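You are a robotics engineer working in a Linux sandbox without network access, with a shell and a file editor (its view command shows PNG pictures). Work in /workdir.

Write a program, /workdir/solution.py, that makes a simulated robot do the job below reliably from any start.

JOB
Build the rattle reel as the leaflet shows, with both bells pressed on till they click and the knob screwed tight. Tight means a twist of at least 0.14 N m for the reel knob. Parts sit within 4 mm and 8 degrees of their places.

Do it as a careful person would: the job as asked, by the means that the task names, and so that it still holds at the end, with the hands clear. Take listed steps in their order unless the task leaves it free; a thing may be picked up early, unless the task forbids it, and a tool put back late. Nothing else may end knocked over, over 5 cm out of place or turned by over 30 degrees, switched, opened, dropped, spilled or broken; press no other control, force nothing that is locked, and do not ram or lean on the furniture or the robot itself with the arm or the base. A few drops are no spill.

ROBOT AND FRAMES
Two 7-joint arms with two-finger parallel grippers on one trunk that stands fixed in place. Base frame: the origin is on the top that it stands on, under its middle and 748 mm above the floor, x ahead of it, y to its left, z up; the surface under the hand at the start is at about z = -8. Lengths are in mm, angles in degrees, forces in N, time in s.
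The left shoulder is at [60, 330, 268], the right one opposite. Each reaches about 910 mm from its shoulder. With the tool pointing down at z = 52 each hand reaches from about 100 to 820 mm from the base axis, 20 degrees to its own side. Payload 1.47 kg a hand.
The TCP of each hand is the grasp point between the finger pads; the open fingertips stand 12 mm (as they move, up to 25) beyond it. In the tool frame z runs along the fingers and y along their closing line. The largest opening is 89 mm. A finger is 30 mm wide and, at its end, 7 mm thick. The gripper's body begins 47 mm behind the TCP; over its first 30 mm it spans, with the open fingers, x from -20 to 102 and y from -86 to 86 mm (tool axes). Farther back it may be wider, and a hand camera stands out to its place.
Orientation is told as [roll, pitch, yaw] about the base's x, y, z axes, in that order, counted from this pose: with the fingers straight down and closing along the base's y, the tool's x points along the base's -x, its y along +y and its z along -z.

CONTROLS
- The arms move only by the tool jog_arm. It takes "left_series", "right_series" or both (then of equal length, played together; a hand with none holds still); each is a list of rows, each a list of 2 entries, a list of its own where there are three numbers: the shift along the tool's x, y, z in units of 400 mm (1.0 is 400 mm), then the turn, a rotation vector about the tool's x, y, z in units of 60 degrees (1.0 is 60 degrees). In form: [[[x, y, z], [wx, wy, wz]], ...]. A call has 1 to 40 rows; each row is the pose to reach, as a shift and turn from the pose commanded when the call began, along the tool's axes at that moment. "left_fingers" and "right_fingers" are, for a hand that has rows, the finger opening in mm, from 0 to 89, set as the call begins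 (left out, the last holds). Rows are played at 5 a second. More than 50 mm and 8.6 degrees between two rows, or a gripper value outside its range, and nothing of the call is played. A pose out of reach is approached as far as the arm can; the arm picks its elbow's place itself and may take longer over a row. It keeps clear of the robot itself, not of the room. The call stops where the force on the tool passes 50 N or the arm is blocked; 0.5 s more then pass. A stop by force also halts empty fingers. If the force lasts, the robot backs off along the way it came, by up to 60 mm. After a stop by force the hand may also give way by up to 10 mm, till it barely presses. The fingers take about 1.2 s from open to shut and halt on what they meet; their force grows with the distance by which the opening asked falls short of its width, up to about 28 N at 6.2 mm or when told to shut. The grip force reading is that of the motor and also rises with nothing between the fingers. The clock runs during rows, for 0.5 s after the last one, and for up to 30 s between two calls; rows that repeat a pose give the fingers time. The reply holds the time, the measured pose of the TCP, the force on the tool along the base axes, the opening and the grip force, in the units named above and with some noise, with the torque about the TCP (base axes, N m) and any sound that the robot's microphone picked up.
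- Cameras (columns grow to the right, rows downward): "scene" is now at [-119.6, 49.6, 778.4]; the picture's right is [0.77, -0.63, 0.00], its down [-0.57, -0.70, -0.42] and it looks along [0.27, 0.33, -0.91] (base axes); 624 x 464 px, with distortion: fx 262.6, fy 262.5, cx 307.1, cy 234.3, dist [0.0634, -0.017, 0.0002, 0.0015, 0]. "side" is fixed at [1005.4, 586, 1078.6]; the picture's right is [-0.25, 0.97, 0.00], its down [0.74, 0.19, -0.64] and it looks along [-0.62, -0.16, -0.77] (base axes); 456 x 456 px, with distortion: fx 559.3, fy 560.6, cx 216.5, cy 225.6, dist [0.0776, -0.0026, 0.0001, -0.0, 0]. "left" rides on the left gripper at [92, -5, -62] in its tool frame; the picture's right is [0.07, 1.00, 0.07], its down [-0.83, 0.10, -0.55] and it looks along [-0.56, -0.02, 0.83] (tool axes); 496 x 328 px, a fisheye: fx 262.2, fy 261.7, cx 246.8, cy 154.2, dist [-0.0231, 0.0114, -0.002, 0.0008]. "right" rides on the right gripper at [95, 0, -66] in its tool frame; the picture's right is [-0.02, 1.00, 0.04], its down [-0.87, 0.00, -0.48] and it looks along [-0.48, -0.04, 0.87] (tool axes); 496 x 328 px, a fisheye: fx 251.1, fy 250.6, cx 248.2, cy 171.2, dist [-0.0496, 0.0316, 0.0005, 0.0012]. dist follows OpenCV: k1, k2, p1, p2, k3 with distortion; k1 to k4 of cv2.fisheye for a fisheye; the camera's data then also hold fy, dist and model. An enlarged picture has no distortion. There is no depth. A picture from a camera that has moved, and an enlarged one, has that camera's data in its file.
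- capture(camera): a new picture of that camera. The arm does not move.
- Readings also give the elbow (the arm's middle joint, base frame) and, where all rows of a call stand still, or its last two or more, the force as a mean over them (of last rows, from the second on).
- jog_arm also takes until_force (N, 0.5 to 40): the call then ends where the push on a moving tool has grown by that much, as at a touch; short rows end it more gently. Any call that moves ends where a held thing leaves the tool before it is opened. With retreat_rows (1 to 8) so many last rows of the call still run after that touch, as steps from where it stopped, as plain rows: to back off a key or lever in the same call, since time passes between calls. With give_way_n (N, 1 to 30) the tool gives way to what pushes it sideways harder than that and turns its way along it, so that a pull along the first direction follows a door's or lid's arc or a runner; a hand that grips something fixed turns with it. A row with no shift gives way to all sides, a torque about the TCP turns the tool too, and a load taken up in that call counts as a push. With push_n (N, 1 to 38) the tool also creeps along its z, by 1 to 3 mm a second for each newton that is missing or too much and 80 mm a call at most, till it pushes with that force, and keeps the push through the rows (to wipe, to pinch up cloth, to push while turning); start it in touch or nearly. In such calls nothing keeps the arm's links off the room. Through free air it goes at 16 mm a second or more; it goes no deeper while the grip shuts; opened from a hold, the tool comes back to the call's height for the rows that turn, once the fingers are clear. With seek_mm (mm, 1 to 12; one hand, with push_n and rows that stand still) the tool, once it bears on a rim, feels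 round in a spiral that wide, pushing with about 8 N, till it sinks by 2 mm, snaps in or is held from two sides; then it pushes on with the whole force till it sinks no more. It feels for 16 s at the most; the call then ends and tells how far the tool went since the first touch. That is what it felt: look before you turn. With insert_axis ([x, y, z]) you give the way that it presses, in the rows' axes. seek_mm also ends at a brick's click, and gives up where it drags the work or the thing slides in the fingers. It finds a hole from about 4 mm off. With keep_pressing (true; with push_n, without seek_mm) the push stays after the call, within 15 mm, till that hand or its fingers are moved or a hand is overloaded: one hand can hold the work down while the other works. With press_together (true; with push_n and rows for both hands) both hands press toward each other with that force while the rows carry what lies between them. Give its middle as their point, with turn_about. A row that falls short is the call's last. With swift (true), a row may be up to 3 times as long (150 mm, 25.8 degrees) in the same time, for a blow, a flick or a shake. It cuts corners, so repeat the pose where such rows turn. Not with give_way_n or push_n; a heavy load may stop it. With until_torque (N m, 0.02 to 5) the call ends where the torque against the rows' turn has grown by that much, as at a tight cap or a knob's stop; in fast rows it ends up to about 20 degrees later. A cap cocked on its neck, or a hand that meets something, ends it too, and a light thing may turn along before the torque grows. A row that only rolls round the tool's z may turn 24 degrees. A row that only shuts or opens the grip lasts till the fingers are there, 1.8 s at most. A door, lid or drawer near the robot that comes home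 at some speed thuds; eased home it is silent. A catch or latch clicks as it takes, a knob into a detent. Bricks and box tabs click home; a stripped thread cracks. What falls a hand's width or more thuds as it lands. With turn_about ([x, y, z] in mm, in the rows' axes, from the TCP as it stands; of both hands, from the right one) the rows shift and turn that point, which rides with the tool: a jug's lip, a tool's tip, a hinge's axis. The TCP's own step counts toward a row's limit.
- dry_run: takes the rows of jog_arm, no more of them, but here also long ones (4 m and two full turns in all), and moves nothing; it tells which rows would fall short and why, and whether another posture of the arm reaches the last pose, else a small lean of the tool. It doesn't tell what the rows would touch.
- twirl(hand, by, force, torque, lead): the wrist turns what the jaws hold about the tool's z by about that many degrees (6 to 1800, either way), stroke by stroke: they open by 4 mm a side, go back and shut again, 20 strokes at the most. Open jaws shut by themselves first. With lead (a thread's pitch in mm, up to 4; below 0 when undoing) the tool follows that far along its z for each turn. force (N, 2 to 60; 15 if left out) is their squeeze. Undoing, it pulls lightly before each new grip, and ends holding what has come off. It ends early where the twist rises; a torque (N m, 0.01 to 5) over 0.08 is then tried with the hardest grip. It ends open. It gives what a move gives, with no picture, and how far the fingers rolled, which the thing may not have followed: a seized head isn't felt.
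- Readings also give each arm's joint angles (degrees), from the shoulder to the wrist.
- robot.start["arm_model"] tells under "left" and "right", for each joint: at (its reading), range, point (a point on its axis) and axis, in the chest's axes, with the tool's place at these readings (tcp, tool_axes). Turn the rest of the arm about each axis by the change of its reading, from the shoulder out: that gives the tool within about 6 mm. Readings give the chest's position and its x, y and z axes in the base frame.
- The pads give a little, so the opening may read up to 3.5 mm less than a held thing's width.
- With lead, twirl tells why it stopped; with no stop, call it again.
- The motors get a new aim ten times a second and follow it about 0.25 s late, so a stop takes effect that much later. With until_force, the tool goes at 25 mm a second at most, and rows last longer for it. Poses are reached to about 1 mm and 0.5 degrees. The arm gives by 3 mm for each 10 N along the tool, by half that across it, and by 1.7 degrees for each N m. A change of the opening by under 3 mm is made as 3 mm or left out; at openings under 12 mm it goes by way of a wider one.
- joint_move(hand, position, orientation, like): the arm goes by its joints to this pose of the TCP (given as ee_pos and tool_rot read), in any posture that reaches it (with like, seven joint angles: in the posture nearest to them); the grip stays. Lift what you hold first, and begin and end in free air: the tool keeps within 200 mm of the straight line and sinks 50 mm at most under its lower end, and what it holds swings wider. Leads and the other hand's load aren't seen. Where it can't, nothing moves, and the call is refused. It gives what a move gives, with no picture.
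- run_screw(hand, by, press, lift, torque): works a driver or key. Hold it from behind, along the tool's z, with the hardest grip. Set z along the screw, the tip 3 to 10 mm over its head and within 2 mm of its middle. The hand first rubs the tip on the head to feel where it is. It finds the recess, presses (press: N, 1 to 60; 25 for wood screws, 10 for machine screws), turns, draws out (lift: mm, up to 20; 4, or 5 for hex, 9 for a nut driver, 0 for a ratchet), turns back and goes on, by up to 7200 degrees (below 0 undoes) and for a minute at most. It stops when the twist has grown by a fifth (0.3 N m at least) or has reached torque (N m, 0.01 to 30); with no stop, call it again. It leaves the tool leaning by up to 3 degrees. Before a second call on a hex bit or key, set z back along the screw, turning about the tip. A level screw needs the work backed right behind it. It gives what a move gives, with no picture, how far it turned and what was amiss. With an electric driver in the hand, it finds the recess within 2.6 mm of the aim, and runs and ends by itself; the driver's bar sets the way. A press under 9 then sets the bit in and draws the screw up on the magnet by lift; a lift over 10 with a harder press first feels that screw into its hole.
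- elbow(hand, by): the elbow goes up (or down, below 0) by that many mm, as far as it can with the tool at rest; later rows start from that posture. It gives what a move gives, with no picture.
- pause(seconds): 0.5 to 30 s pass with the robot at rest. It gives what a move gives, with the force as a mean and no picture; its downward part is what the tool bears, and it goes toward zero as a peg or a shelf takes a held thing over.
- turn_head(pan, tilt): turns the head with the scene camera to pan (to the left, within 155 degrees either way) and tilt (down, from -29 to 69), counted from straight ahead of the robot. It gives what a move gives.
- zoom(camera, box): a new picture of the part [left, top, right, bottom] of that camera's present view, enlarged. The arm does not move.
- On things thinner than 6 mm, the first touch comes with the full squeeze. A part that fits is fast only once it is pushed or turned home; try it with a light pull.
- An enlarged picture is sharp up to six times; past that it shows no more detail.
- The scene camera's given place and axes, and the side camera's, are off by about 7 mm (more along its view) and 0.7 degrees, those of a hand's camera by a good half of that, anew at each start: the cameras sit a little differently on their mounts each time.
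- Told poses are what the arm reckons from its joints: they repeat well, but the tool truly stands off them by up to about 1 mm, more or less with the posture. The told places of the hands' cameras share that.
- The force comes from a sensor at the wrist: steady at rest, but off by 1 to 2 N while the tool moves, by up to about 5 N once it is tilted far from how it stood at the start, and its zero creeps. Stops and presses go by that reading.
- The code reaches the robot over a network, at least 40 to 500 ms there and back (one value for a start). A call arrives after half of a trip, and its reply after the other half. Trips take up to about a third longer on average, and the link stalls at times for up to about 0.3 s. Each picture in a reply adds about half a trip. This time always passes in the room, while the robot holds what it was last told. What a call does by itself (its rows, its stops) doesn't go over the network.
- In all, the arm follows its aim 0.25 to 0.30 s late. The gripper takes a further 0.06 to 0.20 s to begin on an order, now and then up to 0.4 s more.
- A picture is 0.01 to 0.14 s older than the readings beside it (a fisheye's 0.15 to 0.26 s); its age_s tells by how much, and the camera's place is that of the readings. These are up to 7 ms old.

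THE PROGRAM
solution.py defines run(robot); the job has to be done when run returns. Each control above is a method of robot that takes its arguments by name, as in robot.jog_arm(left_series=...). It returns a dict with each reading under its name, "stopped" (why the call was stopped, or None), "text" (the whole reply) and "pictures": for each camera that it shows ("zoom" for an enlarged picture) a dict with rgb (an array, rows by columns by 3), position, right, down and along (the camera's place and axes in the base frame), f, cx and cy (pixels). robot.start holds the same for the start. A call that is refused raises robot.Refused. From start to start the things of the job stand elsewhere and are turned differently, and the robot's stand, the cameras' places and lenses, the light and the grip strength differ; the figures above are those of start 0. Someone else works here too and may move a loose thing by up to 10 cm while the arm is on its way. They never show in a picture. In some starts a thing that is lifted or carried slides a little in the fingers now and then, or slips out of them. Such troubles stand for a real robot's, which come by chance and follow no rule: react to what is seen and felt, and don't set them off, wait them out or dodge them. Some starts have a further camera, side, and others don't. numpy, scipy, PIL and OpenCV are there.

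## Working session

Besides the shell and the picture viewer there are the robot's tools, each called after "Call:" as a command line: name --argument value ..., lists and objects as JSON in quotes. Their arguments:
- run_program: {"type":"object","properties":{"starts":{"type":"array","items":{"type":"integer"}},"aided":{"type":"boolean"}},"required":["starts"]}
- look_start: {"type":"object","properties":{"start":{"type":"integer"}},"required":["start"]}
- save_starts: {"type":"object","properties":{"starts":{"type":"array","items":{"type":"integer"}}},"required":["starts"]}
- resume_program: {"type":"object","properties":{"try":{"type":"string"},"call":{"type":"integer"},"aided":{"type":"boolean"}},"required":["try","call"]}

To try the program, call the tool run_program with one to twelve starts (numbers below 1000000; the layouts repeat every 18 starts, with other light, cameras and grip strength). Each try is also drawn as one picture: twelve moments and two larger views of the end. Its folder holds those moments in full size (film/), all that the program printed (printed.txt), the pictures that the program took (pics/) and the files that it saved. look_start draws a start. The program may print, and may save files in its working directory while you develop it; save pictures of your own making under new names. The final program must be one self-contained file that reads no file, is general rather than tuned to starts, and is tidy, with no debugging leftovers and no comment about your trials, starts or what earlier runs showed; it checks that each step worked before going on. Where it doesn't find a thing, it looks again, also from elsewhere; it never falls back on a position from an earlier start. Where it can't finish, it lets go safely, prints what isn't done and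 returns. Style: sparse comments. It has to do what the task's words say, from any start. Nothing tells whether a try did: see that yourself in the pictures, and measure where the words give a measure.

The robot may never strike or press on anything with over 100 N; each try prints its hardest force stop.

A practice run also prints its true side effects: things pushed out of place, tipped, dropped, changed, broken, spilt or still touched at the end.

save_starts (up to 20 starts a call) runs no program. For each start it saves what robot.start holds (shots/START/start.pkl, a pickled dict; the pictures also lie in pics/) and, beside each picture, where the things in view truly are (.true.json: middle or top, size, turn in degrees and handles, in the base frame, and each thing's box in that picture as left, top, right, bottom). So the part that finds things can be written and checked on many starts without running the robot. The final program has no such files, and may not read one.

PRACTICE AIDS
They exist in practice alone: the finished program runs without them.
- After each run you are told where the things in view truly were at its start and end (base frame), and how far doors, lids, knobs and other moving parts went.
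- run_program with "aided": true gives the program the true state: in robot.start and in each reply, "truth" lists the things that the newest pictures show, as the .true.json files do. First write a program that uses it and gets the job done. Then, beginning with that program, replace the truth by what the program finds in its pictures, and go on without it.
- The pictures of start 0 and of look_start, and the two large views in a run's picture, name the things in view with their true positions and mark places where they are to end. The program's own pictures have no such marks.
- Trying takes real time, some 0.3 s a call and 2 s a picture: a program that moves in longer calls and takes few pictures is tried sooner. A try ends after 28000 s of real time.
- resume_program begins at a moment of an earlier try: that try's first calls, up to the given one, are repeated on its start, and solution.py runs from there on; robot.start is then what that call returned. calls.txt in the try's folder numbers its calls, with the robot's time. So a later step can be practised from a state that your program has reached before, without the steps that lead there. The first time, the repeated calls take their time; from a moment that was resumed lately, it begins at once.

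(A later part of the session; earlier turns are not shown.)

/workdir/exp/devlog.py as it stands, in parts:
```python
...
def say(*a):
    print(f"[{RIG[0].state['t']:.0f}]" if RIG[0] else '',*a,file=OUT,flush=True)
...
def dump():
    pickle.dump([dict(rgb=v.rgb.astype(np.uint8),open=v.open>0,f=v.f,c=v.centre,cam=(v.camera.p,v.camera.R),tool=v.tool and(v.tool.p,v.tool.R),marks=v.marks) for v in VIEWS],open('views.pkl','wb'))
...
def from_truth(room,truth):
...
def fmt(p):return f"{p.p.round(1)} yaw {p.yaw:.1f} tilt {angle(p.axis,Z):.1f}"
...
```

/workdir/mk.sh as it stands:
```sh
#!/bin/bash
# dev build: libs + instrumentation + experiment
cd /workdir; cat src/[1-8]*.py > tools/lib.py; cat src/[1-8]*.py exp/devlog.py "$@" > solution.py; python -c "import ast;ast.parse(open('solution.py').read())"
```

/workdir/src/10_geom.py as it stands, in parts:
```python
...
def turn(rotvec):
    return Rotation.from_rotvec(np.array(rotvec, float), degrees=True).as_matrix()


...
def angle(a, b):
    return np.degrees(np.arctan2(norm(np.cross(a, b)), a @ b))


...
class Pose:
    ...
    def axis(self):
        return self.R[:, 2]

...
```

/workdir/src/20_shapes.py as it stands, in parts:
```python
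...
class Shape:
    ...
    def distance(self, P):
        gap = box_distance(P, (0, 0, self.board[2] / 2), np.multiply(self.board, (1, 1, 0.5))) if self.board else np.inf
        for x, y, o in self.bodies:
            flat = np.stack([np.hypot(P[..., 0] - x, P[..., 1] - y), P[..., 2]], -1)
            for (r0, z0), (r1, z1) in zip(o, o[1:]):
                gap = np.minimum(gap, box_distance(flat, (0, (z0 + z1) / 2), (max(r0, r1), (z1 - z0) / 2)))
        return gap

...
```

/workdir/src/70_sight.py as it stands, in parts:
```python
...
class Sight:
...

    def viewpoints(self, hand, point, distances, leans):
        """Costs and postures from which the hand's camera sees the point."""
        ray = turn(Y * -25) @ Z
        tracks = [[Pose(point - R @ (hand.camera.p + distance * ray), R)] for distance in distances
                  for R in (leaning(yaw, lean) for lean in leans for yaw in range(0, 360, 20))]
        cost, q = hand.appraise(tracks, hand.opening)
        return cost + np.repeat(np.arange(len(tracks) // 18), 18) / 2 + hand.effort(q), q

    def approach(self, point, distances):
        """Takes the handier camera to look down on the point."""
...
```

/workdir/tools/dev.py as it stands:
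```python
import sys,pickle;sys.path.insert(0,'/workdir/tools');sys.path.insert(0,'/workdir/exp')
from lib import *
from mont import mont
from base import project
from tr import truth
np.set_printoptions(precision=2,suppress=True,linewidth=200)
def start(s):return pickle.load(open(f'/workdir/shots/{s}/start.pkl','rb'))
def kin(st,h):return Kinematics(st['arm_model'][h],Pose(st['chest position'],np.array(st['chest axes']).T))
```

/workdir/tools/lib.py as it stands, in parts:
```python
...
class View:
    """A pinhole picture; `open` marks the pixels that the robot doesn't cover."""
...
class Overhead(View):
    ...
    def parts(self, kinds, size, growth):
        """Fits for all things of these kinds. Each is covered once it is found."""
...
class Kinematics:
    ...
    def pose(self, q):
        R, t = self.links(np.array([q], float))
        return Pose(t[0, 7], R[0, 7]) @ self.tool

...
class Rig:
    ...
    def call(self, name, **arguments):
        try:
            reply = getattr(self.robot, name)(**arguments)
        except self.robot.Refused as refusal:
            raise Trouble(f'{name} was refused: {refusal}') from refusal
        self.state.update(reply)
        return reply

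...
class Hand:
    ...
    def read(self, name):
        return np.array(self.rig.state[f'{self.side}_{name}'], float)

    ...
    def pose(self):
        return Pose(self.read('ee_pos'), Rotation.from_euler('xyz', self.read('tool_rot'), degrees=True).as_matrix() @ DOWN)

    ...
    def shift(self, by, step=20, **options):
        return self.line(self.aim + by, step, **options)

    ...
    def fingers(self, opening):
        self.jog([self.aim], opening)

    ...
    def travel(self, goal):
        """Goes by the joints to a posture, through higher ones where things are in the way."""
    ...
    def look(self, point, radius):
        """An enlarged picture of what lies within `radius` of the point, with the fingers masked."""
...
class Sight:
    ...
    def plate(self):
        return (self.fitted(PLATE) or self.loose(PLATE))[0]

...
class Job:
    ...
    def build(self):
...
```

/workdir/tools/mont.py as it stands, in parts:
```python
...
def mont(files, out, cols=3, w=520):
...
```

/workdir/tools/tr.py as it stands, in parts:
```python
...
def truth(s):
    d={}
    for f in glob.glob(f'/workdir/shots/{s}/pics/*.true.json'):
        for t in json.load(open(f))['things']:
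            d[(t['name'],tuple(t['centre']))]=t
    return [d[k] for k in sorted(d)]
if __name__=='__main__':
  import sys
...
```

View /tmp/a.png

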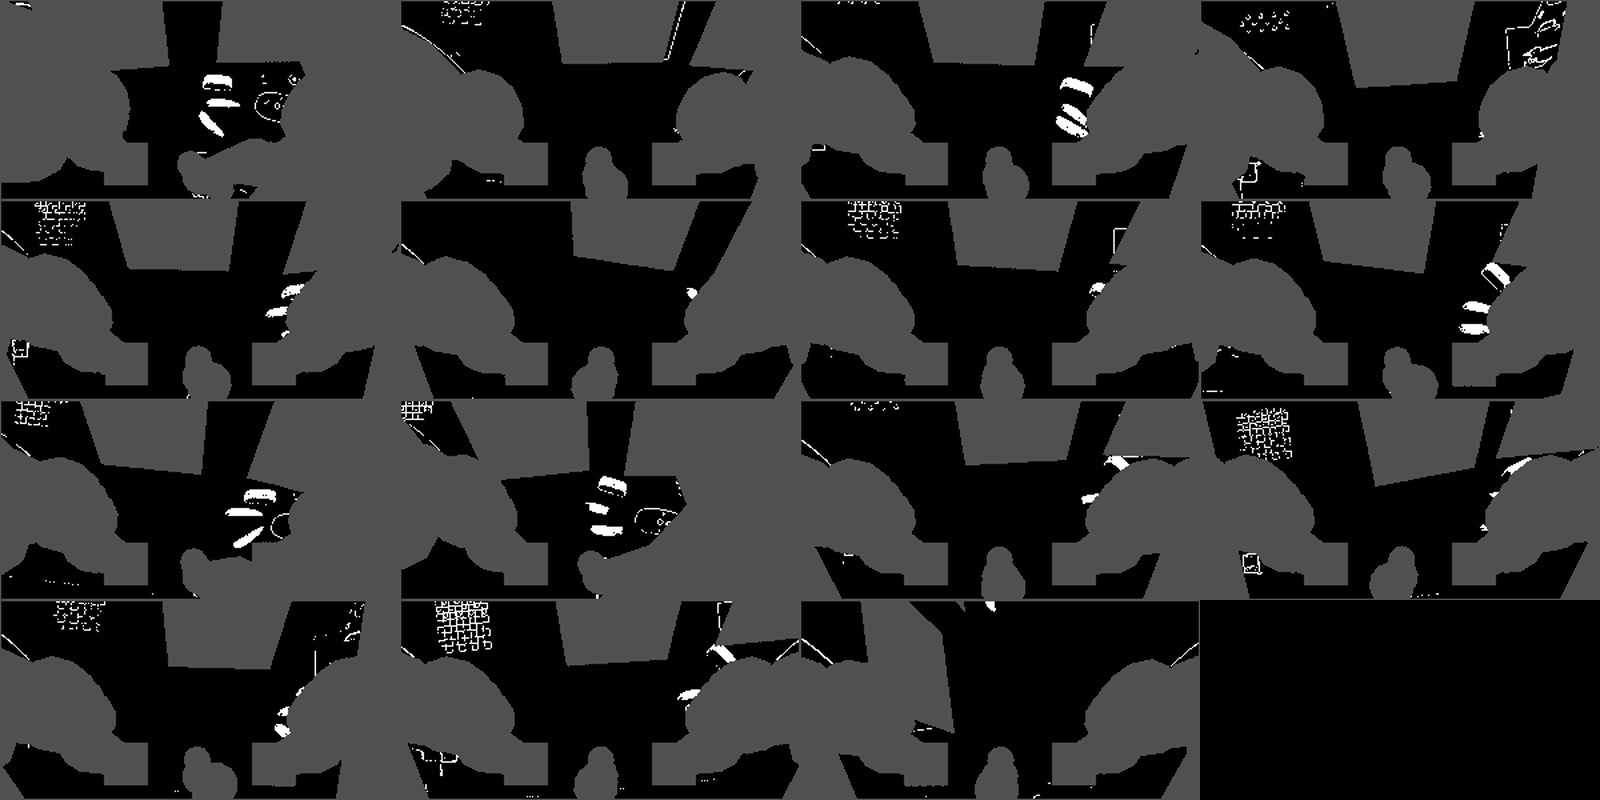

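```bash
cd /workdir && cat > exp/run1.py <<'E'
def run(robot):
    import traceback,os,sys
    sys.path.insert(0,'/workdir/tools');from tr import truth
    s=int(os.getcwd().split('start')[-1])%18
    _s=Sight.survey
    def survey(self):
        _s(self);self.room.parts[:]=[];self.room.leaflets=[];from_truth(self.room,truth(s))
        say('true size',self.room.size,self.room.table,fmt(self.plate.pose))
        for p in self.room.parts:p.merit=.9
    Sight.survey=survey
    try:Job(robot).build()
    except Exception:say(traceback.format_exc())
    dump()
E
./mk.sh exp/run1.py; cat > tools/vw.py <<'E'
import sys;sys.path.insert(0,'/workdir/tools')
from dev import *
import glob
def load(r):return pickle.load(open(glob.glob(f'/workdir/runs/{r}/views.pkl')[-1],'rb'))
def toview(d):
    v=View(dict(rgb=d['rgb'],f=d['f'],cx=d['c'][0],cy=d['c'][1]),Pose(*d['cam']),d['tool'] and Pose(*d['tool']));v.open=np.float32(d['open']);return v
def draw(d,tag=''):
    im=np.uint8(d['rgb']*(.6+.4*d['open'][...,None]))[:,:,::-1].copy();best={}
    for m in d['marks']:
        if m[0] not in best or m[3]>best[m[0]][3]:best[m[0]]=m
    for m in best.values():
        for uv,w in zip(m[1],m[2]):cv2.circle(im,np.int32(uv.round()),1,(255,255,0) if w>.4 else(255,0,255),-1)
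    cv2.putText(im,tag+' '+' '.join(f'{m[0][:4]} {m[3]:.2f}' for m in best.values()),(3,18),0,.6,(255,255,255),2);return im
if __name__=='__main__':
    # vw.py cols width run:idx,idx run:idx ...
    ims=[]
    for a in sys.argv[3:]:
        r,ii=a.split(':');V=load(r)
        ims+=[draw(V[i],f"{r.split('start')[-1]}:{i}") for i in eval('['+ii+']')]
    mont(ims,'/tmp/a.png',int(sys.argv[1]),int(sys.argv[2]))
E
```

```text
(no output)
```

Call:
run_program --starts '[2]' --aided true

```text
start 2: the program ran to its end; ended at 518 s after 305 calls; force stops 0; side effects: none; picture: runs/008_start2/film.png
truly, at the start (base frame, mm): reel wall plate middle [276.0, -40.0, 58.0], turned -94.0 degrees; axle spacer middle [183.0, 120.0, 3.0], turned -139.0 degrees; pegged disc middle [407.0, 141.0, 11.0], turned -38.0 degrees; reel rung middle [310.0, -320.0, 26.0], turned 119.0 degrees; reel rung middle [139.0, -50.0, 26.0], turned 1.0 degrees; reel rung middle [474.0, -63.0, 26.0], turned 3.0 degrees; reel rung middle [419.0, -91.0, 26.0], turned 100.0 degrees; cover disc middle [227.0, 214.0, 9.0], turned -74.0 degrees; sleigh bell middle [453.0, -288.0, 6.0], turned 141.0 degrees; sleigh bell middle [293.0, -174.0, 6.0], turned -44.0 degrees; reel knob middle [432.0, 35.0, 6.0], turned -133.0 degrees; reel leaflet middle [624.0, -135.0, 119.0], turned -87.0 degrees; decoy wing middle [325.0, -520.0, 7.0], turned -127.0 degrees; decoy back middle [461.0, -547.0, 19.0], turned -132.0 degrees; decoy wing middle [239.0, -502.0, 7.0], turned -116.0 degrees
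truly, at the end (base frame, mm): reel wall plate middle [276.0, -43.0, 58.0], turned -94.0 degrees; axle spacer middle [276.0, -44.0, 20.0], turned 179.0 degrees; pegged disc middle [275.0, -43.0, 42.0], turned -100.0 degrees; reel rung middle [313.0, -50.0, 67.0], turned -174.0 degrees; reel rung middle [236.0, -37.0, 67.0], turned 34.0 degrees; reel rung middle [268.0, -82.0, 67.0], turned -9.0 degrees; reel rung middle [281.0, -5.0, 67.0], turned 125.0 degrees; cover disc middle [275.0, -43.0, 99.0], turned -10.0 degrees; sleigh bell middle [256.0, -17.0, 50.0], turned 69.0 degrees; sleigh bell middle [294.0, -70.0, 50.0], turned -105.0 degrees; reel knob middle [276.0, -43.0, 131.0], turned -124.0 degrees; reel leaflet middle [624.0, -135.0, 119.0], turned -87.0 degrees; mailer right wall top middle [55.0, 761.0, -3.0], turned to -0.0 degrees (shut 90.0, open 0.0); mailer right inner wall middle [56.0, 730.0, -3.0], turned to -0.0 degrees (shut 90.0, open 0.0); mailer right outer wall middle [54.0, 793.0, -3.0], turned to -0.0 degrees (shut 90.0, open 0.0); label feeder middle [107.0, 584.0, 33.0], turned -70.0 degrees
truly, parts that move: mailer right wall top turns from 90 (shut) to 0 (open) degrees: -0 at the start, -0 to -0 on the way, -0 at the end; mailer right inner wall turns from 90 (shut) to 0 (open) degrees: -0 at the start, -0 to -0 on the way, -0 at the end; mailer right outer wall turns from 90 (shut) to 0 (open) degrees: -0 at the start, -0 to -0 on the way, -0 at the end; mailer right lid wing turns from 90 (shut) to 0 (open) degrees: 0 at the start, 0 to 0 on the way, 0 at the end; mailer right back ear turns from 90 (shut) to 0 (open) degrees: 0 at the start, 0 to 0 on the way, 0 at the end
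```

```bash
cd /workdir && cut -c1-330 runs/008_start2/out.txt
```

```text
[13] scan v 0 wall[273. -36.]t0 0.76; pegg[405. 146.]t0 0.79; cove[225. 220.]t0 0.86; knob[430.  40.]t0 0.80; rung[ 305. -315.]t0 0.79; rung[472. -59.]t0 0.78; bell[715. 676.]t0 0.53; rung[416. -87.]t0 0.77; spac[180. 125.]t0 0.86; bell[545. 714.]t94 0.54; rung[136. -47.]t0 0.83; bell[741. 286.]t94 0.55; bell[462. 467.]t94 0.51;
[13] true size 0.9823529411764705 -4.0 [276. -40.  -4.] yaw -94.0 tilt 0.0
[42] calib right [-10.69   1.8   12.52] [-0.13  0.1   0.5 ] size 0.9518 table -3.38 [275.9 -39.9  -3.4] yaw -93.9 tilt 0.1 scene err [-0.1   0.05  0.65]
[42] PICK spacer right cost 3.5 lean 38 [  33.   46.   46.   89.   -9.   89. -141.] call 20
[47] inspect v 10 spacer [180.6 117.8  -3.4] yaw 0.0 tilt 0.0 moved [-2.4 -2.2 -0.2] [0.75, 0.26, 0.26, 0.24]
[58] load v 11 shift [-2.92 -0.2   4.05] turn [ 0.02 -0.26  0.1 ] score 0.75 open 25.6
[62] load v 12 shift [-3.5   0.15  3.79] turn [ 0.02 -0.29  0.15] score 0.80 open 25.6
[62] reel v 13 [274.5 -40.4  -3.5] yaw -93.8 tilt 0.2 [] [0.71]
[66] slide from [ -0.2    0.04 106.36] call 37 [  -5.   11.   44.  123.   18.   78. -144.]
[76]   #40 jog_arm {'until_force': 6} stopped in row 6 (right hand): the force on the tool changed by as much as was asked; the commanded pose now lies on the row's line, as far along as the tool got [280.9, -40.6, 44.2] F [0.2, -0.4, -0.6] T [0.06, 0.11, -0.02]
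[76] slide done [ 0.6  -0.06  0.56] F [ 0.2 -0.4 -0.6] call 40
[82] reel v 14 [275.8 -40.8  -3.6] yaw -93.8 tilt 0.1 [] [0.72]
[82] PICK pegged disc right cost 3.9 lean 38 [  40.   43.    0.   78.   34.   80. -129.] call 44
[86] inspect v 15 pegged disc [403.3 141.4  -3.4] yaw 142.0 tilt 0.0 moved [-3.6  0.3 -0.3] [0.66, 0.54, 0.36, 0.34]
[94] load v 16 shift [-0.93 -0.15  1.41] turn [-0.26  0.18  0.69] score 0.58 open 24.8
[99] load v 17 shift [-0.93  0.13  1.82] turn [-0.2   0.32  0.46] score 0.58 open 24.8
[99] reel v 18 [277.4 -40.7  -3.7] yaw -93.8 tilt 0.1 [] [0.82]
[108] slide from [ 0.64 -0.25 93.84] call 62 [  32.  -26.    6.  160.   59.   42. -107.]
[110]   #63 jog_arm {'until_force': 6} stopped in row 4 (right hand): the force on the tool changed by as much as was asked; the commanded pose now lies on the row's line, as far along as the tool got [277.9, -47.4, 163.0] F [0.5, -1.1, -0.4] T [0.17, 0.03, 0.03]
[120]   #64 jog_arm {'push_n': 8, 'seek_mm': 3} the right tool went since the first touch: [-1.8, 1.3, -79.8] [275.8, -45.2, 83.1] F [0.3, -0.9, -1.4] T [0.17, 0.05, 0.03]
[124] slide done [-2.46  2.05  1.04] F [ 0.1 -0.6  3.2] call 66
[131] reel v 19 [275.  -42.1  -3.2] yaw -93.9 tilt 0.2 ['[275.1 -41.8  27.5] yaw -99.7 tilt 0.2'] [0.77, 0.28, 0.6, 0.6, 0.49]
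[133] inspect v 20 bell [ 284.  -165.     7.9] yaw 135.8 tilt 94.0 moved [ 0.4 -0.1  0.4] [0.67, 0.28, 0.24, 0.32]
[133] PICK bell right cost 3.4 lean -42 [ 12.  -2.  -5. 147.  34.  69.  29.] call 72
[139] inspect v 21 bell [ 282.1 -163.8    7.9] yaw 138.0 tilt 94.0 moved [-1.5  1.5  0. ] [0.41, 0.39, 0.38, 0.26]
[150] load v 22 shift [-0.24  0.11 -0.2 ] turn [ 0.01 -0.62  0.1 ] score 0.08 open 20.0
[152] REFUSED joint_move was refused: it found no way there; nothing moved
[158] load v 23 shift [-0.52 -0.07 -0.3 ] turn [-0.01  0.18 -0.08] score 0.08 open 20.0
[167] PICK bell right cost 3.1 lean 0 [ 24.  -9.  -0. 149.   0.  40.  39.] call 91
[174] inspect v 24 bell [ 388.5 -182.4   -3.4] yaw 0.0 tilt 0.0 moved [-0.4  0.6  0. ] [0.41, 0.34, 0.33, 0.31]
[186] load v 25 shift [0.08 0.06 3.3 ] turn [-0.05 -1.36 -0.  ] score 0.46 open 20.4
[190] load v 26 shift [-2.08  0.1   6.12] turn [-0.01 -0.16 -0.  ] score 0.63 open 20.4
[190] reel v 27 [276.6 -42.7  -3.7] yaw -94.4 tilt 0.1 ['[276.1 -42.1  26.8] yaw -99.8 tilt 0.1'] [0.57, 0.62, 0.62, 0.62, 0.52]
[198] press from [ 0.01 -0.28  8.56] call 111 [ 45.  -7.   4. 153.   0.  34. 103.]
[198] slide from [ 0.01 -0.28  4.56] call 111 [ 45.  -7.   4. 153.   0.  34. 103.]
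[200] slide done [-0.19 -0.38 -1.14] F [ 0.3 -0.3  0.8] call 112
[203]   #113 jog_arm {'push_n': 38} heard: snap [298.7, -64.9, 61.1] F [-4.1, -8.6, 39.2] T [-0.11, 0.35, 0.26]
[203] press done [ 4.21  3.52 -8.84] F [-4.1 -8.6 39.2] call 113
[209] reel v 28 [276.  -43.1  -3. ] yaw -93.8 tilt 0.1 ['[275.1 -42.8  28.1] yaw -99.3 tilt 0.1'] [0.62, 0.63, 0.63, 0.52, 0.51]
[213] inspect v 29 bell [ 462.4 -296.5    7.9] yaw -39.5 tilt 94.0 moved [-0.6 -0.3  0.4] [0.69, 0.68, 0.16, 0.23]
[213] PICK bell right cost 4.7 lean -36 [  5.  -9.  12. 156. -69.  29. -63.] call 119
[221] inspect v 30 bell [ 463.7 -297.4    7.9] yaw -41.0 tilt 94.0 moved [ 1.6 -0.6  0. ] [0.47, 0.46, 0.4, 0.3]
[229] load v 31 shift [-0.56  0.02  0.27] turn [0.   1.03 0.01] score 0.14 open 19.6
[236] load v 32 shift [-0.38 -0.02 -0.18] turn [-0.    0.23 -0.03] score 0.09 open 19.6
[244] PICK bell right cost 3.2 lean 0 [  6.  -8.  -0. 148.   0.  40.   6.] call 135
[251] inspect v 33 bell [ 425.5 -290.    -3.4] yaw 0.0 tilt 0.0 moved [0.6 0.9 0. ] [0.39, 0.32, 0.37, 0.32]
[262] load v 34 shift [-0.88 -0.09  4.88] turn [-0.12 -1.89 -0.02] score 0.61 open 20.4
[268] load v 35 shift [-1.27 -0.04  5.44] turn [-0.04 -1.   -0.  ] score 0.60 open 20.4
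[268] reel v 36 [274.  -41.4  -4.4] yaw -93.7 tilt 0.1 ['[273.3 -41.1  26.2] yaw -99.3 tilt 0.1'] [0.7, 0.57, 0.57, 0.51, 0.47]
[273] press from [-0.04 -0.22  8.87] call 154 [ 56.  -3.   2. 149.   0.  34. -68.]
[273] slide from [-0.04 -0.22  4.87] call 154 [ 56.  -3.   2. 149.   0.  34. -68.]
[275] slide done [-0.14  0.08 -0.73] F [ 0.1 -0.4  0.8] call 155
[279]   #156 jog_arm {'push_n': 38} heard: snap [257.2, -10.1, 61.0] F [-4.9, -7.4, 38.3] T [-0.41, 0.14, -0.23]
[279] press done [ 2.86  4.78 -8.33] F [-4.9 -7.4 38.3] call 156
[285] reel v 37 [273.9 -42.3  -4.7] yaw -93.8 tilt 0.0 ['[273.9 -43.   26.1] yaw -99.2 tilt 0.2'] [0.68, 0.59, 0.59, 0.59, 0.43]
[285] PICK rung right cost 1.9 lean 0 [ 33.  12.  -0. 121.   0.  48. -15.] call 160
[292] inspect v 38 rung [474.5 -62.9  -3.4] yaw 0.0 tilt 0.0 moved [ 0.6  0.  -0.3] [0.63, 0.26, 0.15, 0.14]
[301] load v 39 shift [-0.96  0.03  1.98] turn [ 0.07  3.38 -0.02] score 0.31 open 18.3
[306] load v 40 shift [-1.71 -0.25  2.87] turn [ 0.02  3.74 -0.01] score 0.37 open 18.3
[306] reel v 41 [273.4 -44.3  -3.9] yaw -93.7 tilt 0.1 ['[273.2 -45.2  26.5] yaw -99.2 tilt 0.7'] [0.72, 0.64, 0.64, 0.64, 0.49]
[315] slide from [-0.29  0.39 12.39] call 178 [ 48. -15.   2. 156.   2.  40.  13.]
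[321] slide done [1.01 1.19 0.69] F [-0.1  0.9  2.9] call 181
[326] reel v 42 [273.9 -44.5  -3.8] yaw -93.7 tilt 0.1 ['[273.5 -44.1  26.5] yaw -99.6 tilt 0.4'] [0.68, 0.64, 0.64, 0.63, 0.45]
[326] PICK rung right cost 1.9 lean 0 [ 34.   1.  -0. 134.   0.  45.  24.] call 185
[331] inspect v 43 rung [419.4 -90.5  -3.4] yaw 0.0 tilt 0.0 moved [ 0.5  0.4 -0.3] [0.58, 0.4, 0.14, 0.11]
[341] load v 44 shift [-0.5  -0.25  1.58] turn [-0.06  2.96  0.01] score 0.31 open 18.8
[345] load v 45 shift [0.01 0.25 1.62] turn [-0.19  2.71  0.04] score 0.29 open 18.8
[345] reel v 46 [275.4 -40.8  -3.2] yaw -93.9 tilt 0.2 ['[274.7 -41.4  27.3] yaw -99.5 tilt 0.6'] [0.6, 0.59, 0.59, 0.59, 0.59]
[351] slide from [ 0.1  -0.1  12.47] call 201 [ 54.  -2.   2. 142.   0.  40.  20.]
[356] slide done [ 0.1  -0.   -0.23] F [ 0.  -0.7  2.5] call 204
[362] reel v 47 [274.8 -40.8  -2.9] yaw -93.8 tilt 0.1 ['[273.6 -42.2  27.5] yaw -100.0 tilt 0.2'] [0.6, 0.6, 0.6, 0.6, 0.58]
[362] PICK rung right cost 2.0 lean 0 [ 74. -27.  -0. 161.   0.  46.  73.] call 208
[367] inspect v 48 rung [139.  -50.4  -3.4] yaw 0.0 tilt 0.0 moved [ 0.1 -0.5 -0.3] [0.59, 0.15, 0.09, 0.13]
[376] load v 49 shift [-1.2   0.02  2.57] turn [ 0.11  3.7  -0.03] score 0.33 open 18.8
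[380] load v 50 shift [-2.05  0.03  2.7 ] turn [ 0.15  3.84 -0.04] score 0.36 open 18.8
[380] reel v 51 [272.6 -42.7  -3.5] yaw -93.8 tilt 0.1 ['[272.3 -43.5  27.2] yaw -99.9 tilt 0.2'] [0.78, 0.63, 0.63, 0.63, 0.61]
[388] slide from [ 0.07  0.04 12.81] call 224 [ 57. -13.   2. 154.   1.  38.  23.]
[393] slide done [-0.13  1.14  0.31] F [ 1.  -0.6  2.3] call 226
[398] reel v 52 [272.4 -42.9  -3.7] yaw -93.8 tilt 0.1 ['[272.6 -43.6  26.8] yaw -99.4 tilt 0.2'] [0.79, 0.65, 0.65, 0.51, 0.65]
[398] PICK rung right cost 2.8 lean 0 [ 32. -43. -33. 167. -27.  55.  54.] call 230
[402] inspect v 53 rung [ 310.  -320.1   -3.4] yaw 0.0 tilt 0.0 moved [ 0.1 -0.1 -0.3] [0.59, 0.15, 0.18, 0.16]
[414] load v 54 shift [-0.73 -0.03  1.71] turn [-0.32  3.09  0.06] score 0.30 open 18.8
[419] load v 55 shift [0.82 0.23 0.46] turn [ 0.06  2.32 -0.01] score 0.29 open 18.8
[419] reel v 56 [274.9 -43.1  -3.6] yaw -93.9 tilt 0.1 ['[275.  -43.9  26.8] yaw -99.6 tilt 0.2'] [0.69, 0.62, 0.62, 0.48, 0.46]
[426] slide from [-0.02  0.12 12.48] call 248 [ 46.  -6.   2. 146.  -0.  39.  12.]
[431] slide done [0.68 0.82 0.28] F [ 0.  -0.5  2.7] call 251
[436] reel v 57 [275.  -43.1  -3.8] yaw -93.8 tilt 0.1 ['[273.7 -43.7  26.6] yaw -100.0 tilt 0.2'] [0.69, 0.68, 0.68, 0.68, 0.62]
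[436] PICK cover disc right cost 3.5 lean 0 [ 73.  26.  -0. 102.   0.  52. -33.] call 255
[443] inspect v 58 cover disc [226.9 215.   -3.4] yaw 16.3 tilt 0.0 moved [-0.   0.9 -0.3] [0.66, 0.54, 0.54, 0.52]
[454] load v 59 shift [ 0.19 -0.29  3.01] turn [-0.06 -0.84 -0.17] score 0.47 open 25.6
[459] load v 60 shift [-1.32  0.09  4.14] turn [ 0.03 -3.14  0.08] score 0.33 open 25.6
[459] reel v 61 [277.1 -42.7  -2.5] yaw -93.8 tilt 0.1 ['[276.5 -42.9  27.9] yaw -100.1 tilt 0.3'] [0.66, 0.75, 0.75, 0.75, 0.67]
[468] slide from [ 0.16  0.11 35.65] call 274 [  47.  -16.    5.  146.    2.   50. -119.]
[469]   #275 jog_arm {'until_force': 6} stopped in row 4 (right hand): the force on the tool changed by as much as was asked; the commanded pose now lies on the row's line, as far along as the tool got [277.0, -42.5, 156.5] F [-0.2, -0.4, 0.5] T [-0.02, 0.0, 0.02]
[477]   #276 jog_arm {'push_n': 8, 'seek_mm': 3} the right tool went since the first touch: [-4.9, -0.6, -33.9] | stopped in row 2 (right hand): it sank and bears again, or is held from two sides; the commanded pose is now the measured one [272.4, -43.1, 122.6] F [0.3, -0.2, 0.5] T [0.01, -0.01, 0.02]
[478] slide done [-4.14 -0.09  1.65] F [-0.9 -1.5  4.9] call 277
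[485] reel v 62 [276.1 -43.5  -2.3] yaw -93.8 tilt 0.0 ['[275.4 -43.7  28.2] yaw -99.7 tilt 0.4'] [0.71, 0.59, 0.56, 0.59, 0.54]
[485] PICK knob right cost 1.1 lean 0 [  44.   19.   -0.  115.    0.   47. -138.] call 281
[490] inspect v 63 knob [430.6  35.1  -3.4] yaw 0.0 tilt 0.0 moved [-1.4  0.  -0.2] [0.5]
[498] load v 64 shift [ 1.03 -0.04  1.21] turn [-0.01  0.09  0.  ] score 0.29 open 30.4
[502] load v 65 shift [ 0.03 -0.03  2.9 ] turn [-0.05  0.73  0.  ] score 0.39 open 30.4
[502] reel v 66 [274.1 -43.   -3.8] yaw -93.9 tilt 0.0 ['[273.8 -43.1  26.7] yaw -99.7 tilt 0.7'] [0.72, 0.56, 0.5, 0.51, 0.51]
[512] screw from [-0.31  0.03 11.8 ] call 299 [  52.  -16.    1.  147.    1.   49. -139.]
[513]   #300 jog_arm {'until_force': 5} stopped in row 5 (right hand): the force on the tool changed by as much as was asked; the commanded pose now lies on the row's line, as far along as the tool got [274.1, -43.6, 151.9] F [-2.0, 0.6, 1.7] T [0.01, -0.02, 0.04]
[513] screw done [-0.41 -0.47 11.8 ] F [-2.   0.6  1.7] call 300
[517] reel v 67 [276.4 -42.9  -3.9] yaw -94.2 tilt 0.0 ['[275.9 -43.1  26.5] yaw -99.9 tilt 1.0'] [0.66, 0.43, 0.36, 0.24, 0.37]
```

View /workdir/runs/008_start2/film.png

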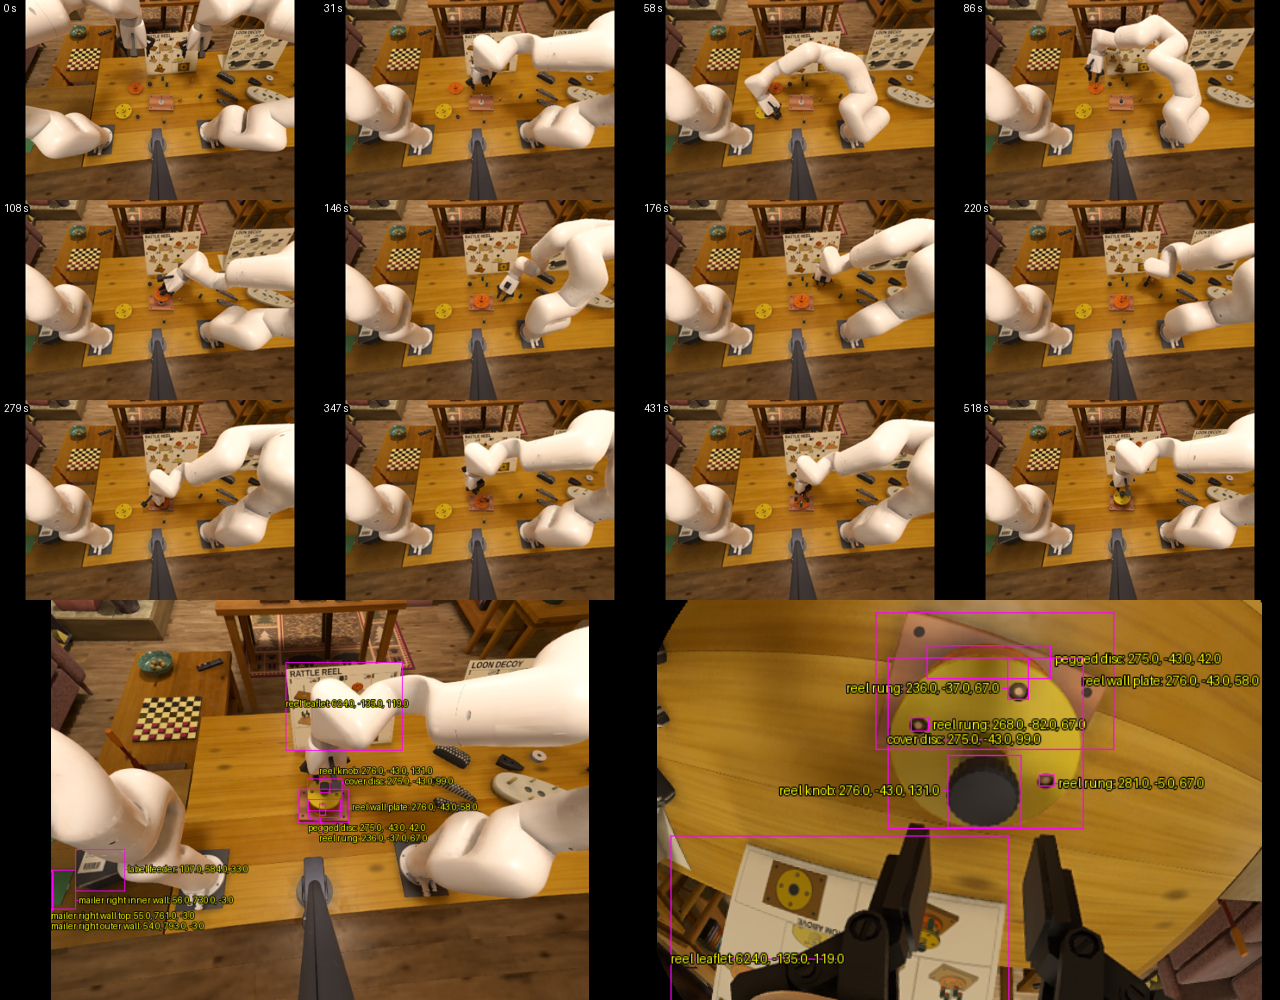

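```bash
cd /workdir
python - <<'E'
s=open('src/70_sight.py').read()
s=s.replace('''    def viewpoints(self, hand, point, distances, leans):
        """Costs and postures from which the hand's camera sees the point."""
        ray = turn(Y * -25) @ Z
''','''    def viewpoints(self, hand, point, distances, leans, aside=0, inward=25):
        """Costs and postures from which the hand's camera sees the point at these angles off the tool's axis."""
        ray = turn(Y * -inward) @ turn(X * aside) @ Z
''')
open('src/70_sight.py','w').write(s)
E
cat > exp/cal.py <<'E'
def run(robot):
    import traceback,os,sys
    sys.path.insert(0,'/workdir/tools');from tr import truth
    s=int(os.getcwd().split('start')[-1])%18
    job=Job(robot);S=job.sight;from_truth(job.room,truth(s))
    for h in job.rig.hands:h.shift(Z*(400-h.pose.p[2]),45)
    p=S.plate.pose(30*Z);h=S.approach(p,(360,430));V=[]
    for d,lean,aside,inw in((400,20,0,25),(300,0,32,15),(300,10,-32,15),(250,0,0,25),(300,45,0,40),(330,0,0,42),(250,30,0,20),(300,-15,0,15),(330,20,30,30),(330,20,-30,30)):
        c,q=S.viewpoints(h,p,(d,d+50),(lean,lean/2+10),aside,inw)
        for v in V[-2:]:c+=[2*np.exp(-(angle(h.arm.pose(a).R[:,1],v.tool.R[:,1])/60)**2) for a in q]
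        if c.min()==np.inf:continue
        h.travel(q[c.argmin()]);V.append(h.look(p,120))
    job.rig.call('pause',seconds=1);h.look(p,120)
    h.look(h.pose.p,70);h.fingers(40);h.look(h.pose(20*Z),40);h.fingers(0);h.look(h.pose(20*Z),30)
    dump()
E
./mk.sh exp/cal.py; python tools/vw.py 5 380 008_start2:11,16,21,22,24,25,39,59,60,64
```

```text
(no output)
```

View /tmp/a.png

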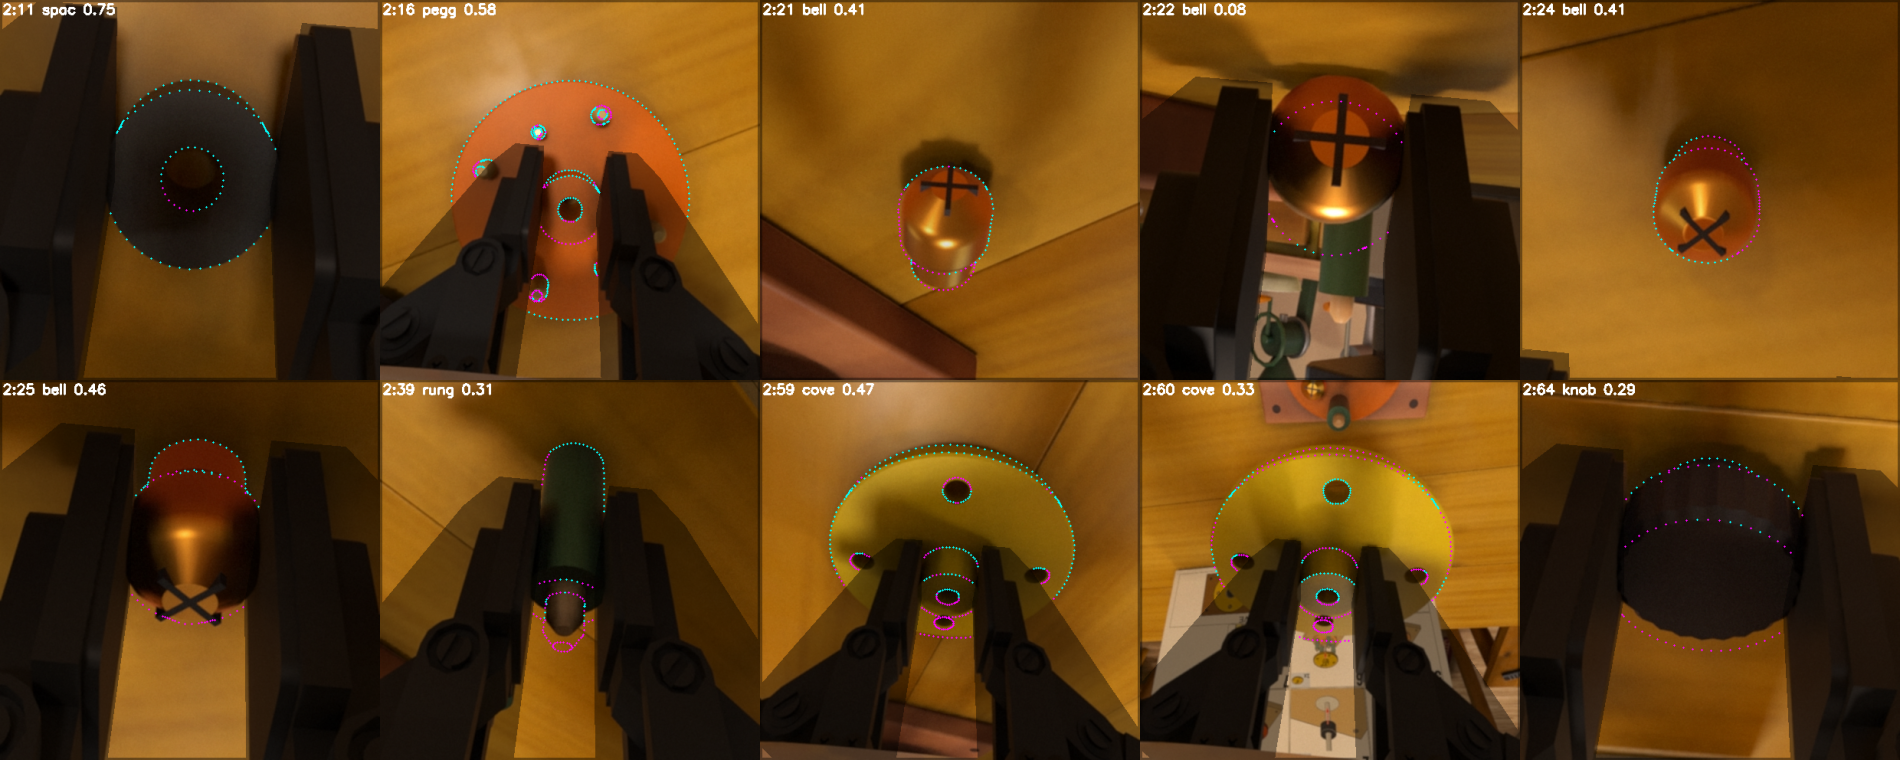

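Call:
run_program --starts '[4,6,13]' --aided true

```text
start 4: the program ran to its end; ended at 59 s after 32 calls; force stops 0; side effects: none; picture: runs/009_start4/film.png
truly, at the start (base frame, mm): reel wall plate middle [246.0, -28.0, 61.0], turned -89.0 degrees; axle spacer middle [4.0, 83.0, 6.0], turned -22.0 degrees; pegged disc middle [152.0, 196.0, 14.0], turned -89.0 degrees; reel rung middle [337.0, -77.0, 29.0], turned 70.0 degrees; reel rung middle [331.0, -122.0, 29.0], turned -54.0 degrees; reel rung middle [346.0, -204.0, 29.0], turned 151.0 degrees; reel rung middle [231.0, -218.0, 29.0], turned 143.0 degrees; cover disc middle [333.0, 330.0, 12.0], turned 67.0 degrees; sleigh bell middle [194.0, -308.0, 9.0], turned -89.0 degrees; sleigh bell middle [141.0, -197.0, 9.0], turned 109.0 degrees; reel knob middle [71.0, -72.0, 9.0], turned 163.0 degrees; decoy back middle [371.0, -522.0, 21.0], turned -84.0 degrees; reel leaflet middle [528.0, -23.0, 137.0], turned -86.0 degrees; decoy wing middle [277.0, -443.0, 11.0], turned -80.0 degrees; decoy leaflet middle [570.0, -701.0, 137.0], turned -86.0 degrees; decoy wing middle [178.0, -426.0, 11.0], turned -90.0 degrees
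truly, at the end (base frame, mm): reel wall plate middle [246.0, -28.0, 61.0], turned -89.0 degrees; axle spacer middle [4.0, 83.0, 6.0], turned -22.0 degrees; pegged disc middle [152.0, 196.0, 14.0], turned -89.0 degrees; reel rung middle [337.0, -77.0, 29.0], turned 70.0 degrees; reel rung middle [331.0, -122.0, 29.0], turned -54.0 degrees; reel rung middle [346.0, -204.0, 29.0], turned 151.0 degrees; reel rung middle [231.0, -218.0, 29.0], turned 143.0 degrees; cover disc middle [333.0, 330.0, 12.0], turned 67.0 degrees; sleigh bell middle [194.0, -308.0, 9.0], turned -89.0 degrees; sleigh bell middle [141.0, -197.0, 9.0], turned 109.0 degrees; reel knob middle [71.0, -72.0, 9.0], turned 163.0 degrees; decoy wing middle [178.0, -426.0, 11.0], turned -90.0 degrees; decoy wing middle [277.0, -443.0, 11.0], turned -80.0 degrees; reel leaflet middle [528.0, -23.0, 137.0], turned -86.0 degrees; decoy back middle [371.0, -522.0, 21.0], turned -84.0 degrees; decoy hull middle [252.0, -721.0, 38.0], turned -86.0 degrees

start 6: the program ran to its end; ended at 56 s after 32 calls; force stops 0; side effects: none; picture: runs/009_start6/film.png
truly, at the start (base frame, mm): reel wall plate middle [255.0, -117.0, 58.0], turned 177.0 degrees; axle spacer middle [247.0, -201.0, 5.0], turned -23.0 degrees; pegged disc middle [415.0, 45.0, 13.0], turned 42.0 degrees; reel rung middle [416.0, -48.0, 27.0], turned -98.0 degrees; reel rung middle [113.0, -78.0, 27.0], turned 8.0 degrees; reel rung middle [369.0, -126.0, 27.0], turned -95.0 degrees; reel rung middle [465.0, -63.0, 27.0], turned 11.0 degrees; cover disc middle [493.0, 236.0, 11.0], turned -153.0 degrees; sleigh bell middle [306.0, -2.0, 8.0], turned 149.0 degrees; sleigh bell middle [425.0, -100.0,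 8.0], turned -52.0 degrees; reel knob middle [81.0, -175.0, 8.0], turned 162.0 degrees; reel leaflet middle [603.0, -118.0, 128.0], turned -98.0 degrees; decoy wing middle [336.0, -446.0, 11.0], turned -136.0 degrees; decoy wing middle [186.0, -477.0, 11.0], turned -95.0 degrees
truly, at the end (base frame, mm): reel wall plate middle [255.0, -117.0, 58.0], turned 177.0 degrees; axle spacer middle [247.0, -201.0, 5.0], turned -23.0 degrees; pegged disc middle [415.0, 45.0, 13.0], turned 42.0 degrees; reel rung middle [416.0, -48.0, 27.0], turned -98.0 degrees; reel rung middle [113.0, -78.0, 27.0], turned 8.0 degrees; reel rung middle [369.0, -126.0, 27.0], turned -95.0 degrees; reel rung middle [465.0, -63.0, 27.0], turned 11.0 degrees; cover disc middle [493.0, 236.0, 11.0], turned -153.0 degrees; sleigh bell middle [306.0, -2.0, 8.0], turned 149.0 degrees; sleigh bell middle [425.0, -100.0, 8.0], turned -52.0 degrees; reel knob middle [81.0, -175.0, 8.0], turned 162.0 degrees; reel leaflet middle [603.0, -118.0, 128.0], turned -98.0 degrees; decoy hull middle [198.0, -701.0, 37.0], turned -61.0 degrees

start 13: the program ran to its end; ended at 60 s after 31 calls; force stops 0; side effects: none; picture: runs/009_start13/film.png
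truly, at the start (base frame, mm): reel wall plate middle [292.0, -4.0, 60.0], turned -90.0 degrees; axle spacer middle [149.0, -7.0, 6.0], turned 44.0 degrees; pegged disc middle [87.0, 188.0, 14.0], turned -174.0 degrees; reel rung middle [304.0, -270.0, 29.0], turned -86.0 degrees; reel rung middle [70.0, -101.0, 29.0], turned 163.0 degrees; reel rung middle [260.0, -165.0, 29.0], turned -53.0 degrees; reel rung middle [134.0, -212.0, 29.0], turned 109.0 degrees; cover disc middle [395.0, 220.0, 12.0], turned 44.0 degrees; sleigh bell middle [200.0, -110.0, 10.0], turned -60.0 degrees; sleigh bell middle [328.0, -111.0, 10.0], turned -171.0 degrees; reel knob middle [388.0, -67.0, 9.0], turned 16.0 degrees; reel leaflet middle [561.0, -93.0, 138.0], turned -77.0 degrees; decoy wing middle [365.0, -454.0, 12.0], turned -81.0 degrees; decoy wing middle [253.0, -436.0, 12.0], turned -63.0 degrees; decoy back middle [475.0, -513.0, 24.0], turned -64.0 degrees
truly, at the end (base frame, mm): reel wall plate middle [292.0, -4.0, 60.0], turned -90.0 degrees; axle spacer middle [149.0, -7.0, 6.0], turned 44.0 degrees; pegged disc middle [87.0, 188.0, 14.0], turned -174.0 degrees; reel rung middle [304.0, -270.0, 29.0], turned -86.0 degrees; reel rung middle [70.0, -101.0, 29.0], turned 163.0 degrees; reel rung middle [260.0, -165.0, 29.0], turned -53.0 degrees; reel rung middle [134.0, -212.0, 29.0], turned 109.0 degrees; cover disc middle [395.0, 220.0, 12.0], turned 44.0 degrees; sleigh bell middle [200.0, -110.0, 10.0], turned -60.0 degrees; sleigh bell middle [328.0, -111.0, 10.0], turned -171.0 degrees; reel knob middle [388.0, -67.0, 9.0], turned 16.0 degrees; decoy wing middle [253.0, -436.0, 12.0], turned -63.0 degrees; reel leaflet middle [561.0, -93.0, 138.0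], turned -77.0 degrees; decoy wing middle [365.0, -454.0, 12.0], turned -81.0 degrees
```

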